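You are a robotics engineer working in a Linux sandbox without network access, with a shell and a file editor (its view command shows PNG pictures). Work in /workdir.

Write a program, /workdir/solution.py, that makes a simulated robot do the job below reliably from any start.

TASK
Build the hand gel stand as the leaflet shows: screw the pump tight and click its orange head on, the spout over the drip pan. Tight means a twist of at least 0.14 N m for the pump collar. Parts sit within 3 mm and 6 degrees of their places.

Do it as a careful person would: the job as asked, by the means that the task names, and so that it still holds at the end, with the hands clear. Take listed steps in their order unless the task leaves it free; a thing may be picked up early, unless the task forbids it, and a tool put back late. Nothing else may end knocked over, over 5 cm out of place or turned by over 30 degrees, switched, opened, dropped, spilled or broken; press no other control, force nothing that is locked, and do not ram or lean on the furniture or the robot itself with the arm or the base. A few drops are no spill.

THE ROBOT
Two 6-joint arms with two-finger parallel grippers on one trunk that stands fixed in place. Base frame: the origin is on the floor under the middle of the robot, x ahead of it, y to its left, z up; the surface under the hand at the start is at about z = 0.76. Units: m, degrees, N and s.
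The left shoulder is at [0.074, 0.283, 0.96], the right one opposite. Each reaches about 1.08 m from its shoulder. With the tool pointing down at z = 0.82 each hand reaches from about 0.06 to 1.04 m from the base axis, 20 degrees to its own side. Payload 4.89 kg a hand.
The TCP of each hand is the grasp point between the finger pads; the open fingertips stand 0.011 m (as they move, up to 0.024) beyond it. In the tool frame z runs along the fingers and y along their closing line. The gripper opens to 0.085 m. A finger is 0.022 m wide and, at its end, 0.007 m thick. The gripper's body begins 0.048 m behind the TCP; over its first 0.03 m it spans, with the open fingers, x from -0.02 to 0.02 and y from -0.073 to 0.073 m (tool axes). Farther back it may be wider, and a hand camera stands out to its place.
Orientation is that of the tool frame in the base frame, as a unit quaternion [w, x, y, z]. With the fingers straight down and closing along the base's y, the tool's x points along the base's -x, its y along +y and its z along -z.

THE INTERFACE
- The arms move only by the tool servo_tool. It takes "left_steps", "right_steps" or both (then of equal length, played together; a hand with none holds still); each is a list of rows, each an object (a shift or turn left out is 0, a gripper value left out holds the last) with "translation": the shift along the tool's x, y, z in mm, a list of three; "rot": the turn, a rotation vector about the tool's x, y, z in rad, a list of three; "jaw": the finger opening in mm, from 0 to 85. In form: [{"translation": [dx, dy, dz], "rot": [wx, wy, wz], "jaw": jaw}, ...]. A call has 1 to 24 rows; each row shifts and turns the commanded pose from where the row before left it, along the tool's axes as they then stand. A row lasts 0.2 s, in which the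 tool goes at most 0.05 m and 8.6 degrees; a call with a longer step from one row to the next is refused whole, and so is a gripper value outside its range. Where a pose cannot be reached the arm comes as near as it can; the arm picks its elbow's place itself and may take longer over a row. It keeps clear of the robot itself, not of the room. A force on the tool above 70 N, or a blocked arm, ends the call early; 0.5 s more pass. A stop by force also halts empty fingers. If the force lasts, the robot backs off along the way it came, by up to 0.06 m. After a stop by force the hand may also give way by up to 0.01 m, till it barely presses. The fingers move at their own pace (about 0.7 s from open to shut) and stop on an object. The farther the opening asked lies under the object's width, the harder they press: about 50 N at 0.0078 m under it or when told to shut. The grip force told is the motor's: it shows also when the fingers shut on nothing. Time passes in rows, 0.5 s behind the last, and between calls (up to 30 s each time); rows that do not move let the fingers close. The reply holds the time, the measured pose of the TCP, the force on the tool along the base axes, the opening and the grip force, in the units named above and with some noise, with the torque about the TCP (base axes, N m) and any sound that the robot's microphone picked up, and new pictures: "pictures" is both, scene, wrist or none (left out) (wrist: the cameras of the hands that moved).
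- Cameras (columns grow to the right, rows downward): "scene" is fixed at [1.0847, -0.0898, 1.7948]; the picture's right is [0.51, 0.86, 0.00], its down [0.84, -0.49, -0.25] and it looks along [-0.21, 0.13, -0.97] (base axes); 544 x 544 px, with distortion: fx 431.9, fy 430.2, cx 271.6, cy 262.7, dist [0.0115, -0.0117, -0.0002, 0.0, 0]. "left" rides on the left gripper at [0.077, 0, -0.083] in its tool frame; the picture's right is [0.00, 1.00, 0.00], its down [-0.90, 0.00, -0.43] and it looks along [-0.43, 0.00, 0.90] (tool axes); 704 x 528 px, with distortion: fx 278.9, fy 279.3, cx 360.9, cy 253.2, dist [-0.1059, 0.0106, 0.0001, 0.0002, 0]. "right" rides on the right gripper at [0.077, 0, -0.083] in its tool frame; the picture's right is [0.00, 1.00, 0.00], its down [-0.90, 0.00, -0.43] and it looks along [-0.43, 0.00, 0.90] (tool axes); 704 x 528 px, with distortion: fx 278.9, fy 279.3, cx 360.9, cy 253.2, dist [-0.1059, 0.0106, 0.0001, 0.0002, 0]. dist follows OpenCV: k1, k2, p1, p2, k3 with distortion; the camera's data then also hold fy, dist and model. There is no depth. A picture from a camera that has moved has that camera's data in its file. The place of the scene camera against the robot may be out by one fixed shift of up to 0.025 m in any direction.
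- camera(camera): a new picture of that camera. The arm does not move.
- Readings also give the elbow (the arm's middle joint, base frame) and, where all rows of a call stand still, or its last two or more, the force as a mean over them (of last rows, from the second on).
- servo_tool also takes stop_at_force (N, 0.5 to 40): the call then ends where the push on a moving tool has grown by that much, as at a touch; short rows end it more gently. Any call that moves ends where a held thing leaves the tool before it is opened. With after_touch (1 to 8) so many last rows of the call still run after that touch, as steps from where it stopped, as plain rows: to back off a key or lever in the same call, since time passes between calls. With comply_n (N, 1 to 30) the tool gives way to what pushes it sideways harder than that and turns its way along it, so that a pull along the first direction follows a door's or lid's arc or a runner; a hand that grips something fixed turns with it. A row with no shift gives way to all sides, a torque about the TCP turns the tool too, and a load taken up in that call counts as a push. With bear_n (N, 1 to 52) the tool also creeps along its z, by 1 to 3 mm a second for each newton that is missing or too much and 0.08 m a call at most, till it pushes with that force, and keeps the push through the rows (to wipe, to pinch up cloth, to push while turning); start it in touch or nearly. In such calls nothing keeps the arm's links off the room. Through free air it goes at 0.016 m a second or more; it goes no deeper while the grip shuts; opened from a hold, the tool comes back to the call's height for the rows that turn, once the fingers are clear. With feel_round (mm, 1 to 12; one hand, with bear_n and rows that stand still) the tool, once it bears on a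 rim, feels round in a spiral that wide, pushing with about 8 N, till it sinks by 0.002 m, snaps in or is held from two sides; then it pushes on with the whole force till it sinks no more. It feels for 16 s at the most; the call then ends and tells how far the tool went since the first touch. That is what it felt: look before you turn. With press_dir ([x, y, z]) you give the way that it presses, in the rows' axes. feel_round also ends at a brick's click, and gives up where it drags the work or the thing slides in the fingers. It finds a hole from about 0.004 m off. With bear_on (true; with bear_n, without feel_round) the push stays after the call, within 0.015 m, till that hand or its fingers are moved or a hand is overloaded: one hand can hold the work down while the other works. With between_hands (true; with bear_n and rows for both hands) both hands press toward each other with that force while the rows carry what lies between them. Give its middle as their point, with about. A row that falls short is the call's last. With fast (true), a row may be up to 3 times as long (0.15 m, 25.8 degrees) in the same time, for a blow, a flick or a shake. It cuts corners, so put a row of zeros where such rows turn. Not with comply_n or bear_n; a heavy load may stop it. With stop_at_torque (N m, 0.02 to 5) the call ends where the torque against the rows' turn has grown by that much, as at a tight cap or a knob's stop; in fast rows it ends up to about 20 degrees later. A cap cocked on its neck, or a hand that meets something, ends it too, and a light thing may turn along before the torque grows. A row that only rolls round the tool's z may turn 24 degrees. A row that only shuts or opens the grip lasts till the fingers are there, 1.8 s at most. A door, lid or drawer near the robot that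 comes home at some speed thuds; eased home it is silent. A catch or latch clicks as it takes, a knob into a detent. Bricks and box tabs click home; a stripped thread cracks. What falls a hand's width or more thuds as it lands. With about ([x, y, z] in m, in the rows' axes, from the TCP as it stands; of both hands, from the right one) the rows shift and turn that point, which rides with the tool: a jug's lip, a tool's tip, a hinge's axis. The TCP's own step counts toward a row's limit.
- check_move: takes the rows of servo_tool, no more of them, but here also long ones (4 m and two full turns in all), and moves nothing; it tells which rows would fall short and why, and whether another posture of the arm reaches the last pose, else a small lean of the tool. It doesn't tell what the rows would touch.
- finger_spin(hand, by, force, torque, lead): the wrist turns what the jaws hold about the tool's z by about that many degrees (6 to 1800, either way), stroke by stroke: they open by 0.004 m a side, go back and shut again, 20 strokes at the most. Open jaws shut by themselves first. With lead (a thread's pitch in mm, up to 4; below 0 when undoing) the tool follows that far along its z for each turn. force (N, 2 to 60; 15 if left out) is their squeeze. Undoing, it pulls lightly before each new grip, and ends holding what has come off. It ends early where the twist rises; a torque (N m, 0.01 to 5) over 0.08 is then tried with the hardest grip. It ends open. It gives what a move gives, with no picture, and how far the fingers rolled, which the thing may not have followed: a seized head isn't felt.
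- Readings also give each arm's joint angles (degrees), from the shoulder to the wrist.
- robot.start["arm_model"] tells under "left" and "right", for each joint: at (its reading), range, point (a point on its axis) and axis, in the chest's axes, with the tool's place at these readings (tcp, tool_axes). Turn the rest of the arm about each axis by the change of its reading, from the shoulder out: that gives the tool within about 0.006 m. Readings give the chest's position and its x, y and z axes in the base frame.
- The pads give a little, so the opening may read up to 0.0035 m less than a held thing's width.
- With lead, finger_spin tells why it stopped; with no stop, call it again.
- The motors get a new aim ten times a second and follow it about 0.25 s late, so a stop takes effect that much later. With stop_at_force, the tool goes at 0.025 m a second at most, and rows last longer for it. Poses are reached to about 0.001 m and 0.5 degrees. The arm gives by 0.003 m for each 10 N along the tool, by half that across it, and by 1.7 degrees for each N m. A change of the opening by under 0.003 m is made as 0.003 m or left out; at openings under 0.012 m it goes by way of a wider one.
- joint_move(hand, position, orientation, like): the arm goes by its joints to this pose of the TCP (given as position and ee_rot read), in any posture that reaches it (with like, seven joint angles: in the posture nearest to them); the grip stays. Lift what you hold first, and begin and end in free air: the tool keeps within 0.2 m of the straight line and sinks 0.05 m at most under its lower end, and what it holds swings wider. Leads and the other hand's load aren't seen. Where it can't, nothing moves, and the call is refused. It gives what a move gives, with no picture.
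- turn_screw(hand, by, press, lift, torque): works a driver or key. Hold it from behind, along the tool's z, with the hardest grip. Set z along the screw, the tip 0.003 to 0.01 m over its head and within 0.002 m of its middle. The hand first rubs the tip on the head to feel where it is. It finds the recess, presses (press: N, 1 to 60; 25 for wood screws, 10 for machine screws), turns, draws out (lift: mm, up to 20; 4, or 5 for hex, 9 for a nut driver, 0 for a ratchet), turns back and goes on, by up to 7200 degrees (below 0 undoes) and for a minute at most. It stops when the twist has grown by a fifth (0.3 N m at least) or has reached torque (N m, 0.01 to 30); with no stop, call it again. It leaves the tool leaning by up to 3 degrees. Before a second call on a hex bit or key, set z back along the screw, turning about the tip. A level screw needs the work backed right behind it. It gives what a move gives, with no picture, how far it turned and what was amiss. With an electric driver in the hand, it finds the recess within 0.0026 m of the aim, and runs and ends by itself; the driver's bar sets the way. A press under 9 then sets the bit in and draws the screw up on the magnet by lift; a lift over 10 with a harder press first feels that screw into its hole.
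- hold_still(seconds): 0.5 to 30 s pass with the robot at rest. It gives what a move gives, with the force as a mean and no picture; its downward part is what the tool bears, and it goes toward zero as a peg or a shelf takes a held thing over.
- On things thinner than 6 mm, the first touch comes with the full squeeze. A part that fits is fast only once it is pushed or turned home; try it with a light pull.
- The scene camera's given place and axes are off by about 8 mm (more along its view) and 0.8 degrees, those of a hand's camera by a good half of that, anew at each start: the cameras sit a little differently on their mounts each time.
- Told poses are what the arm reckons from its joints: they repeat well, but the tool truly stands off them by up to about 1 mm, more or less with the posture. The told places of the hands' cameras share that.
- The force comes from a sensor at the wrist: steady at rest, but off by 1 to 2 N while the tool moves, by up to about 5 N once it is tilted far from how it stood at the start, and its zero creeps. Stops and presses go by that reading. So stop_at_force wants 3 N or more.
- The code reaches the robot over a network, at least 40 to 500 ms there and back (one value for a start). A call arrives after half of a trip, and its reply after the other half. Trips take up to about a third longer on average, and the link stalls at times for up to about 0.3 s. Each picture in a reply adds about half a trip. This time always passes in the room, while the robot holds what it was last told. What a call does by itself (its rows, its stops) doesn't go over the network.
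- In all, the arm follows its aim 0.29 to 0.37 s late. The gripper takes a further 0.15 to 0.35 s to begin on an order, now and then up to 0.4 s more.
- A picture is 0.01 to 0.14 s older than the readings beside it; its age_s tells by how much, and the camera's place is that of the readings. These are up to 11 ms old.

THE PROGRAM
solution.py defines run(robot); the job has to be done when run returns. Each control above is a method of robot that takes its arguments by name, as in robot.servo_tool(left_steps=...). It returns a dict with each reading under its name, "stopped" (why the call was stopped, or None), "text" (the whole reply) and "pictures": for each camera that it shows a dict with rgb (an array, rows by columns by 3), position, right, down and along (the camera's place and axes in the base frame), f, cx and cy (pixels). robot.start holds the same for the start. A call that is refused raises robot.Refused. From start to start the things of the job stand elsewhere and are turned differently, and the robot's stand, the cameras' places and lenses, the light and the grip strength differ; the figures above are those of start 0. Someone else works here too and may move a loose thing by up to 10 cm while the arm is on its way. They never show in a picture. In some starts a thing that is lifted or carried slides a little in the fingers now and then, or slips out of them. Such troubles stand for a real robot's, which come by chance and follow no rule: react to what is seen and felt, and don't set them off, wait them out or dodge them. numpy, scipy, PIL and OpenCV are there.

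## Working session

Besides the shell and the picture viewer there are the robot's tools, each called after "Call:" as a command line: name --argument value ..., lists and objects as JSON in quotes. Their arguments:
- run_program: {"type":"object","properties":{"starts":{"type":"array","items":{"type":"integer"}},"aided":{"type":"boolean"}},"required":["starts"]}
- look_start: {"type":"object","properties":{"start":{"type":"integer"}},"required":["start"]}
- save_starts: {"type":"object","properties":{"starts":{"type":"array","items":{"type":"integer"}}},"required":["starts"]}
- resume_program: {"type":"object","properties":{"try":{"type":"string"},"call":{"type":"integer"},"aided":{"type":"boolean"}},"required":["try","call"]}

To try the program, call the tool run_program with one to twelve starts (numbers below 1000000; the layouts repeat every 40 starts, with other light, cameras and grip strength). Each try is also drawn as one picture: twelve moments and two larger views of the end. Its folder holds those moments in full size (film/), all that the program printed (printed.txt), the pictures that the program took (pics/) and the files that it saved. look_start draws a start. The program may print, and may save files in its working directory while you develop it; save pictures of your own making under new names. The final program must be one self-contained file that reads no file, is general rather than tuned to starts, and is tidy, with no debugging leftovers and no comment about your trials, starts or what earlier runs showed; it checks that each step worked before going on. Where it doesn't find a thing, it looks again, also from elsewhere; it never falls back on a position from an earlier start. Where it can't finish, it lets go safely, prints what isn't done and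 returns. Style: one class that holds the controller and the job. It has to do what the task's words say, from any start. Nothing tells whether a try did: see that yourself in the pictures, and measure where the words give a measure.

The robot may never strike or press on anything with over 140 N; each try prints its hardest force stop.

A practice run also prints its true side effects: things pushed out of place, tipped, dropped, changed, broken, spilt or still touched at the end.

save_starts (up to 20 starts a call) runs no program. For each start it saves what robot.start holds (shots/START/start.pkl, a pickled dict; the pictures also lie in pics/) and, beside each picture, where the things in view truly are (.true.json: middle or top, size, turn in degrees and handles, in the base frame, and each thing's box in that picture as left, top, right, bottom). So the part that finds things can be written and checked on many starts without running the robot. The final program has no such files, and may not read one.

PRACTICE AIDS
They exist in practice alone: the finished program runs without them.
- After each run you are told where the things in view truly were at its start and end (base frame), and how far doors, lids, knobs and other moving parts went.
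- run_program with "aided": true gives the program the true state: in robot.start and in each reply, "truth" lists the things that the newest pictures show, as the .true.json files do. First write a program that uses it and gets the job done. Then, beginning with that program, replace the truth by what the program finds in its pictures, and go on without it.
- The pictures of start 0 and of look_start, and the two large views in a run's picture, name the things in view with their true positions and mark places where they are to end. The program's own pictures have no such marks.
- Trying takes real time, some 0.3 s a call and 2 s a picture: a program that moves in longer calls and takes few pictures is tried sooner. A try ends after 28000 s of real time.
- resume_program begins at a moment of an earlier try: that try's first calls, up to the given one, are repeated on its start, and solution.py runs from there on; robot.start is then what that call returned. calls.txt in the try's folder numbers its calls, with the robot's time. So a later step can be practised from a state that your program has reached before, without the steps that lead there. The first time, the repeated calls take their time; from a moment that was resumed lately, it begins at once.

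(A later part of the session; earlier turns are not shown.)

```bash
            self.set_jaw(side, width - SQUEEZE - 1)
            if not self.gripping(side):
                break
            if self.follow(side, path[1:], stop_at_torque=0.06):
                self.tight = self.tighten(side, path, np.mean(zeros[-4:]))
            if self.tight:  # the twist has pushed the bottle to the end of its play
                middle = pose(apply(self.things['foot'] @ PARTS['pump'].seat, grip), self.aim[side][:3, :3])
                self.follow(side, pose(np.outer((1.5, 1.5, 0), Z)) @ middle @ turn(Z, -4))
            self.set_jaw(side, width + 10)
            if self.tight:
                break
            self.line(side, path[0])
            self.settle(side)
        self.back_out(side)
        if not self.tight:
            raise RuntimeError('the pump does not get tight')
        self.things['pump'] = self.seat('pump')

    def tighten(self, side, path, zero):
        """Goes on along the stroke in small steps.  Tells whether the twist has become enough."""
        done = np.argmin([apart(self.tool(side), tool)[1] for tool in path])
        for tool in between(path[done], path[-1], np.linspace(0, 1, 2 * (len(path) - done) - 1)[1:]):
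            self.follow(side, [tool])
            if self.state[side + '_ft_torque'][2] - zero > TIGHT:
                return True
        return False
E
cat > src/r_job.py <<'E'

    # ----------------------------------------------------------------------------------------------- the steps
    def offset(self, name):
        """How far a part is from its seat: across, in height, and in degrees."""
        seat, T = self.seat(name), self.things[name]
        if name == 'pump':
            T = pose(T[:3, 3], align(Z, T[:3, 2])[:3, :3] @ seat[:3, :3])
        x, y, z = apply(T, SHAPES[name].middle) - apply(seat, SHAPES[name].middle)
        return np.hypot(x, y), z, apart(seat, T)[1]

    def seated(self, name):
        across, height, angle = self.offset(name)
        return across < 3.5 and abs(height) < 2.5 and angle < 6

    def check(self, side, name):
        """Looks at a part that should be in its seat, and tells whether it is."""
        twins = self.things[name] @ PARTS[name].same
        self.things[name] = min(twins, key=lambda T: sum(apart(T, self.seat(name))))
        if name == 'pump':
            self.things[name] = pose(self.things[name][:3, 3], self.seat(name)[:3, :3])
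        if self.offset(name)[0] > 10:
            return False
        views = self.inspect(side, name, 2)
        found = self.measure([name], views)[name]
        if found.match < 0.45:
            found = polish(SHAPES[name], self.things[name], views, self.scenery(name))
            if found.match > 0.55:
                self.things[name] = found.pose
            return False
        return self.seated(name)

    def nearest_arm(self, name):
        return 'left' if self.things[name][1, 3] > 0 else 'right'

    def install(self, name):
        """Brings a part a step nearer to its seat.  Tells whether it is there."""
        side = self.nearest_arm(name)
        if self.offset(name)[0] > 10 or not self.check(side, name):
            self.pick(name)
            side = self.held.side
            if not self.held.final:
                self.put_down(self.held.goal)
                return False
            self.insert()
            if not self.check(side, name):
                across, height, _ = self.offset(name)
                if name != 'head' or across > 4 or not 0 < height < 9:
                    return False
                self.press_home()
                return self.check(side, name)
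        if name == 'pump' and not self.tight:
            self.screw()
            return self.check(side, name)
        return True

    def put_aside(self, name):
        self.pick(name, aside=True)
        self.put_down(self.held.goal)
        return True

    def insist(self, step, name, attempts=ATTEMPTS):
        """Repeats a step till it tells that it is done."""
        for _ in range(attempts):
            try:
                self.empty_hand()
                if step(name):
                    return True
            except RuntimeError as trouble:
                print(f'{name}: {trouble}')
        return False

    def build(self):
        self.survey()
        for name in self.in_the_way_later():
            self.insist(self.put_aside, name, 3)
        for name in PARTS:
            if not self.insist(self.install, name):
                raise RuntimeError(f'the {name} could not be fitted')
            self.built.append(name)
            print(f'{name}: fitted')

    def finish(self):
        """Leaves the hands empty and clear of the stand."""
        if self.held:
            with contextlib.suppress(RuntimeError):
                self.empty_hand()
        for side in SIDES:
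            with contextlib.suppress(RuntimeError):
                self.park(side)

    def run(self):
        try:
            self.build()
        except RuntimeError as trouble:
            print(f'Stopped: {trouble}.')
        self.finish()
        missing = [name for name in PARTS if name not in self.built]
        print('Not done: ' + ', '.join(missing) + '.' if missing else 'The stand is built.')


def run(robot):
    GelStand(robot).run()
E
sed -i 's/^import itertools/import contextlib\nimport itertools/' src/a_model.py
cat > dev/lab.py <<'E'

import pickle,time,os,sys,traceback
np.set_printoptions(precision=1,suppress=True,linewidth=220)
class Counter:
    def __init__(s,r): s.r=r; s.n=0; s.start=r.start; s.Refused=r.Refused; s.truth={}; s.fresh=set()
    def __getattr__(s,k):
        def f(**kw):
            out=getattr(s.r,k)(**kw); s.n+=1
            if k=='camera': s.fresh=set()
            for t in out.get('truth') or []:
                s.truth[t['name']]=t
                if k=='camera': s.fresh.add(t['name'])
            return out
        return f
FITS=[]; _fit=fit_edges
def fit_edges(guesses,views,obstacles,*a,**k):
    before=[g.pose for g in guesses]; _fit(guesses,views,obstacles,*a,**k); FITS.append((guesses,views,obstacles,before)); del FITS[:-40]
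WHO={id(v):k for k,v in SHAPES.items()}
def pack(v):
    d=dict(vars(v)); d['image']=v.image.astype('u1'); d['colours']=None; d['balls']=v.balls.astype('f4'); d['carried']=[(WHO[id(a)],b) for a,b in v.carried]; d['mount']=v.mount.copy(); return d
Base=GelStand
class GelStand(Base):
    def __init__(s,robot):
        robot=Counter(robot); s.resumed=False
        if os.path.exists('/workdir/dev/resume.txt') and robot.start['clock']>0:
            d=pickle.load(open(open('/workdir/dev/resume.txt').read().strip(),'rb'))
            robot.n=d.pop('n'); s.__dict__.update(d); s.robot=robot; s.grasps={n:make_grasps(n) for n in PARTS}; s.resumed=True
        else: super().__init__(robot)
        s.ims=[]; s.nv=0; os.makedirs('views',exist_ok=True)
    def say(s,*a): print('[%d %.0f]'%(s.robot.n,s.state['clock']),*a,flush=True)
    def mark(s,tag):
        d={k:v for k,v in s.__dict__.items() if k not in('robot','grasps','ims','resumed')}; d['n']=s.robot.n
        pickle.dump(d,open(f'state_{s.robot.n}.pkl','wb')); s.say('MARK',tag)
    def err(s,name,T):
        t=s.robot.truth.get(NAMES[name])
        return '' if not t else ('err' if NAMES[name] in s.robot.fresh else 'olderr')+str(apply(T,SHAPES[name].middle)-1000*np.array(t['centre']))
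    def show(s,view,g,label,obst=()):
        s.ims.append(overlay(view,[(g.shape,g.pose)],obst,label='%d %s %.2f'%(s.robot.n,label,g.match),size=240))
    def look(s,side):
        v=Base.look(s,side); d=pack(v); ok,d['image']=cv2.imencode('.jpg',d['image'],[1,97])
        d.update(things=dict(s.things),tool=s.tool(side),held=s.held and dict(vars(s.held)),truth={k:s.robot.truth[k] for k in s.robot.fresh},gap=s.gap(side))
        pickle.dump(d,open(f'views/{s.robot.n}.pkl','wb')); return v
    def command(s,control,**k):
        r=Base.command(s,control,**k)
        if r.get('heard'): s.say('HEARD',r['heard'])
        if r['stopped'] and 'force on the tool change' not in r['stopped'] and 'torque grew' not in r['stopped']: s.say('STOPPED',r['stopped'])
        return r
    def survey(s):
        if s.resumed: return
        Base.survey(s); s.say('survey',{k:v.round(1).tolist() for k,v in s.mounts.items()},s.err('foot',s.things['foot'])); s.mark('surveyed')
    def in_the_way_later(s):
        n=[] if s.built else Base.in_the_way_later(s); s.say('early',n); return n
    def insist(s,step,name,*a):
        return True if name in s.built else Base.insist(s,step,name,*a)
    def install(s,name):
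        s.mark(name)
        try: return Base.install(s,name)
        except RuntimeError as e: s.say('TROUBLE',e,[f.name for f in traceback.extract_tb(e.__traceback__)][1:]); raise
    def lose(s,name,T):
        s.say('LOSE',name,T[:3,3],s.err(name,T)); Base.lose(s,name,T)
    def search(s,views=()):
        lost=list(s.lost); Base.search(s,views)
        for n in lost: s.say('FOUND',n,s.things[n][:3,3],s.err(n,s.things[n]))
    def review(s,views,*w):
        FITS.clear(); se=s.search; s.search=lambda v:None
        try: Base.review(s,views,*w)
        finally: del s.search
        low=['%s %.2f/%d'%(WHO[id(f[0][0].shape)],f[0][0].match,f[0][0].seen) for f in FITS if f[0][0].seen>100 and f[0][0].match<.62]
        if low: s.say('  review low',low)
        s.search(views)
    def locate(s,side,name):
        T0=s.things[name]; views=Base.locate(s,side,name); g=guess(SHAPES[name],s.things[name],[.01]*6); _fit([g],views,s.scenery(name),(2,))
        s.say('  locate',name,side,'%.2f/%d'%(g.match,g.seen),s.things[name][:3,3],'moved %.1f'%norm(apply(T0,g.shape.middle)-apply(g.pose,g.shape.middle)),'tilt %.1f'%angle_between(g.pose[:3,2],Z),s.err(name,g.pose)); s.show(views[0],g,'locate '+name,s.scenery(name)); return views
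    def plan(s,name,aside=False):
        t=time.process_time(); l=Base.plan(s,name,aside); s.leg=l; s.plantime=time.process_time()-t; return l
    def reach(s,side,tool):
        if FITS and len(FITS)>1 and len(FITS[-2][1])==1 and s.leg.name==WHO[id(FITS[-2][0][0].shape)]:
            l=s.leg; a,b=FITS[-2][0][0],FITS[-1][0][0]
            s.say('  leg',l.name,l.side,'final' if l.final else 'STAGE %s up %s'%(l.goal[:3,3],l.goal[2,:3]),'w',l.width,'cost %.0f'%l.cost,'tilt %.0f>%.0f'%(angle_between(tool[:3,2],-Z),angle_between((l.goal@inv(l.pose))[:3,2],-Z)),'last %.2f/%d all %.2f'%(a.match,a.seen,b.match),untwist(inv(l.start)@b.pose))
            s.show(FITS[-2][1][0],b,'pre '+l.name); FITS.clear()
        Base.reach(s,side,tool)
    def check_hold(s,view):
        h=s.held; G0=h.pose; tool=s.tool(h.side); FITS.clear()
        try: Base.check_hold(s,view)
        finally:
            gs=[f[0][0] for f in FITS]
            s.say('  hold',h.name,'gap %.1f/%.0f'%(s.gap(h.side),s.state[h.side+'_finger_force']),*['| %.2f/%d %s'%(g.match,g.seen,untwist(inv(tool)@g.pose@inv(G0))) for g in gs],s.err(h.name,tool@h.pose))
            g=max(gs,key=lambda g:g.match); v=SimpleNamespace(**{**vars(view),'carried':[]}); s.show(v,g,'hold '+h.name)
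    def measure(s,names,views):
        before=dict(s.things)
        try: fits=Base.measure(s,names,views)
        finally:
            gs=FITS[-1][0]; s.say('  measure',len(views),*['| %s %.2f/%d %s %s'%(WHO[id(g.shape)],g.match,g.seen,untwist(inv(s.seat(WHO[id(g.shape)]) if k else before['foot'])@g.pose) if k else untwist(inv(before['foot'])@g.pose)[[0,1,5]],s.err(WHO[id(g.shape)],g.pose)) for k,g in enumerate(gs)])
            if len(views)!=2 or not s.held: s.show(views[-1],gs[-1],'meas '+WHO[id(gs[-1].shape)],s.scenery(WHO[id(gs[-1].shape)]))
        return fits
    def lower(s,gates,aside,floor):
        Base.lower(s,gates,aside,floor); h=s.held
        s.say('  lower',h.name,'aside',aside[:2],'h %.1f'%s.height(),'off',((s.tool(h.side)@h.pose)-gates[-1][0])[:2,3],'F',s.force(h.side),'stop' if s.state['stopped'] else 'free')
    def press(s,side,limit):
        r=Base.press(s,side,limit); s.say('  press limit %.0f sunk %.1f'%(limit,r)); return r
    def tighten(s,side,path,zero):
        n=s.robot.n; r=Base.tighten(s,side,path,zero); s.say('  tighten',r,'steps',s.robot.n-n,'M %.2f zero %.2f'%(s.state[side+'_ft_torque'][2],zero),'F',s.force(side),'grip',s.state[side+'_finger_force']); return r
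    def check(s,side,name):
        r=Base.check(s,side,name); s.say('CHECK',name,r,np.array(s.offset(name))); return r
    def run(s):
        try: Base.run(s)
        finally:
            for k in range(0,len(s.ims),48): sheet(s.ims[k:k+48],8,f'dbg{k//48}.png')
            print('cpu %.0f'%time.process_time())
E
cat > dev/build.sh <<'E'
#!/bin/bash
# build.sh [lab]: solution.py from src, with the logging harness appended on request
cd /workdir; if [ "$1" = lab ]; then shift; cat src/[a-z]_*.py dev/draw.py dev/lab.py "$@" > solution.py; else cat src/[a-z]_*.py > solution.py; fi
E
cat > tmp/t3.py <<'E'
exec(open('/workdir/dev/lib.py').read())
import sys
class R: pass
r=R(); r.start=pickle.load(open('shots/0/start.pkl','rb'))
J=GelStand(r); J.unseen=None
def setup(path):
    J.things=pickle.load(open(path+'/found.pkl','rb')); J.state=dict(r.start); J.tight=False
    for side,s in SIDES.items():
        J.state[side+'_position']=[.4,-.56*s,1.2]
if __name__=='__main__':
  for path in sys.argv[1:]:
    setup(path); line=path.split('start')[1]+':'; t0=time.time()
    for name in J.in_the_way_later():
        try: leg=J.plan(name,True); J.things[name]=leg.goal; line+=' (%s%s%d)'%(name[:2],leg.side[0].upper(),leg.cost)
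        except RuntimeError: line+=' (%sfail)'%name[:2]
    for name in PARTS:
        line+=' '+name[:2]
        try:
            for k in range(4):
                leg=J.plan(name); J.things[name]=leg.goal
                line+='%s%s%d'%('>' if k else '',leg.side[0].upper(),leg.cost)
                if leg.final: break
        except RuntimeError as e: line+='FAIL'
        J.things[name]=J.seat(name)
        try:
            if name=='pump': line+=' sc'+J.from_above(apply(J.seat('pump'),24.7*Z),43.8,np.linspace(-35,35,6),'pump')[0][0].upper(); J.tight=True; J.things[name]=J.seat(name)
            if name=='head': line+=' pr'+J.from_above(apply(J.seat('head'),42*Z),0,[0.],'head')[0][0].upper()
        except RuntimeError: line+=' TOPFAIL'
    print(line,'%.0fs'%(time.time()-t0),flush=True)
E
bash tmp/plan_all.sh
```

```text
0: paR23 grR11 poL9 crL13 slR15 boL11 riL15 puL25>L15 scL heL27>L12 prL siL9 9s
1: paFAIL grR12 poR9 crR16 slR15 boL11 riL25>L15 puR25>R15 TOPFAIL heL24>L13 TOPFAIL siL10 10s
2: paR12 grR10 poR9 crR13 slR15 boL11 riL15 puR24>R15 scR heR25>R12 prR siL9 10s
3: paL11 grL10 poL9 crR12 slL15 boR10 riL15 puR24>R14 scL heL12 prL siR10 10s
4: paL11 grL12 poL9 crR12 slR14 boR10 riR15 puL24>L14 scR heL12 prR siR9 12s
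5: paL11 grL10 poL9 crR12 slL15 boR10 riR15 puR17 scR heR13 prR siR9 6s
6: paR11 grL10 poR9 crR12 slL15 boR10 riR14 puR20 scR heR13 prR siR9 5s
7: paL11 grL10 poL9 crR12 slL15 boR10 riR15 puL15 scL heL12 prL siR10 6s
8: paR12 grR10 poR9 crR22>R12 slR15 boL11 riL29>L15 puL15 scL heR13 prL siR23>R13 10s
9: paL12 grL10 poL9 crR12 slL15 boR16 riR15 puR24>R14 scR heL12 prR siR9 10s
10: paR11 grR10 poR9 crR16 slR14 boL11 riL17 puL17 scR heL12 prR siL9 5s
11: (heR29) paR14 grR10 poR9 crR13 slR14 boL11 riL15 puR24>R15 scR heR12 prR siL9 11s
12: (heL28) paL14 grR12 poL9 crR23>L13 slR14 boL11 riL16 puL24>R15 scL heL13 prL siL9 10s
13: paL11 grL10 poL9 crL12 slL15 boR10 riR15 puL15 scL heL12 prL siR9 7s
14: (heR36) paR12 grR10 poR9 crR13 slR16 boR11 riL15 puR17 scR heR12 prR siR23>R13 10s
15: paL11 grL10 poL9 crL13 slR14 boR10 riR15 puR20 scR heL14 prR siR10 6s
16: paL11 grL9 poL9 crL13 slL15 boR10 riR15 puR24>R14 scR heR12 prR siR9 12s
17: paR12 grR10 poR9 crR12 slR15 boL11 riL26>R15 puR24>R15 scR heR14 prR siL9 11s
18: paR26>R12 grR10 poR9 crR15 slR14 boL11 riL15 puR16 scR heL15 prR siL9 8s
19: paR12 grR10 poR9 crL26>R15 slR14 boL11 riL16 puR16 scL heL13 prL siL9 5s
20: paR12 grR10 poR9 crL24>L13 slR15 boL16 riL16 puL19 scR heL12 prR siL9 6s
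21: paR12 grR10 poR9 crR15 slR14 boR11 riL16 puR29>R15 scR heR25>R12 prR siR23>R13 14s
22: paL12 grL9 poL9 crR12 slL24>L14 boR21>R12 riR15 puL18 scR heR13 prR siR9 15s
23: paL12 grL9 poL9 crR12 slL14 boR10 riR15 puL24>L14 scR heL13 prR siR9 11s
24: paR11 grR10 poR9 crR12 slR15 boR11 riL16 puL20 scR heL23>R13 prR siR9 7s
25: paR12 grR11 poR9 crL15 slR15 boR12 riL15 puR25>R15 scR heL13 prR siR23>R13 11s
26: paR14 grL11 poL9 crR24>L15 slR14 boL11 riL15 puL25>L15 scL heL13 prL siL23>L14 11s
27: paL11 grL10 poL9 crR12 slL15 boR10 riR15 puR25>R14 scL heL13 prL siR10 10s
28: paR13 grR10 poR9 crR27>R15 slR15 boL11 riL16 puR16 scL heL24>L12 prL siL9 7s
29: paR12 grR10 poR9 crR13 slR15 boL15 riL15 puR24>R15 scR heR14 prR siR9 10s
30: paL22 grR11 poR9 crR14 slR15 boL11 riL16 puR18 scR heL24>L12 prR siR9 6s
31: paR11 grR11 poR9 crR22>R13 slR14 boR11 riL15 puR18 scR heR27>R12 prR siR9 7s
32: paR12 grR10 poR9 crR13 slR15 boL24>L15 riL15 puR19 scR heR14 prR siL9 8s
33: paL11 grL12 poL9 crL12 slL14 boR10 riR15 puR17 scR heL12 prR siR9 6s
34: paL11 grL10 poL10 crL13 slL15 boR10 riR15 puR17 scR heR13 prR siL23 5s
35: paL11 grL11 poL9 crR12 slR14 boR12 riR15 puR27>L14 scR heR12 prR siR9 11s
36: paL11 grL9 poL9 crL12 slL14 boR10 riR15 puR18 scL heL12 prL siR10 7s
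37: paR14 grR10 poR9 crR12 slR14 boR11 riL16 puR16 scR heR14 prR siR9 5s
38: paR24>R12 grR10 poR9 crR15 slR15 boR11 riL32>L15 puL21 scR heL25>L13 prR siR9 8s
39: paR12 grR10 poR9 crR23>R13 slR14 boR24>R15 riL15 puR26>R15 scR heL31>L13 prR siR23>R13 16s
```

```bash
cd /workdir && ls && wc -l src/*.py dev/*.py
```

```text
dev
lay
mk.sh
pics
runs
shots
solution.py
src
start0
tmp
   275 src/a_model.py
   151 src/b_arm.py
   164 src/c_fit.py
   242 src/d_find.py
   187 src/m_move.py
    70 src/n_look.py
   106 src/o_search.py
   110 src/p_plan.py
   221 src/q_hand.py
   102 src/r_job.py
    37 dev/col.py
   107 dev/dims.py
    27 dev/dims2.py
    35 dev/draw.py
    19 dev/e1.py
    28 dev/e2.py
    56 dev/e3.py
    20 dev/e4.py
    67 dev/exlib.py
    21 dev/kin.py
   109 dev/lab.py
    11 dev/lib.py
    83 dev/v0.py
    20 dev/x1.py
    14 dev/x2.py
    15 dev/x3.py
  2297 total
```

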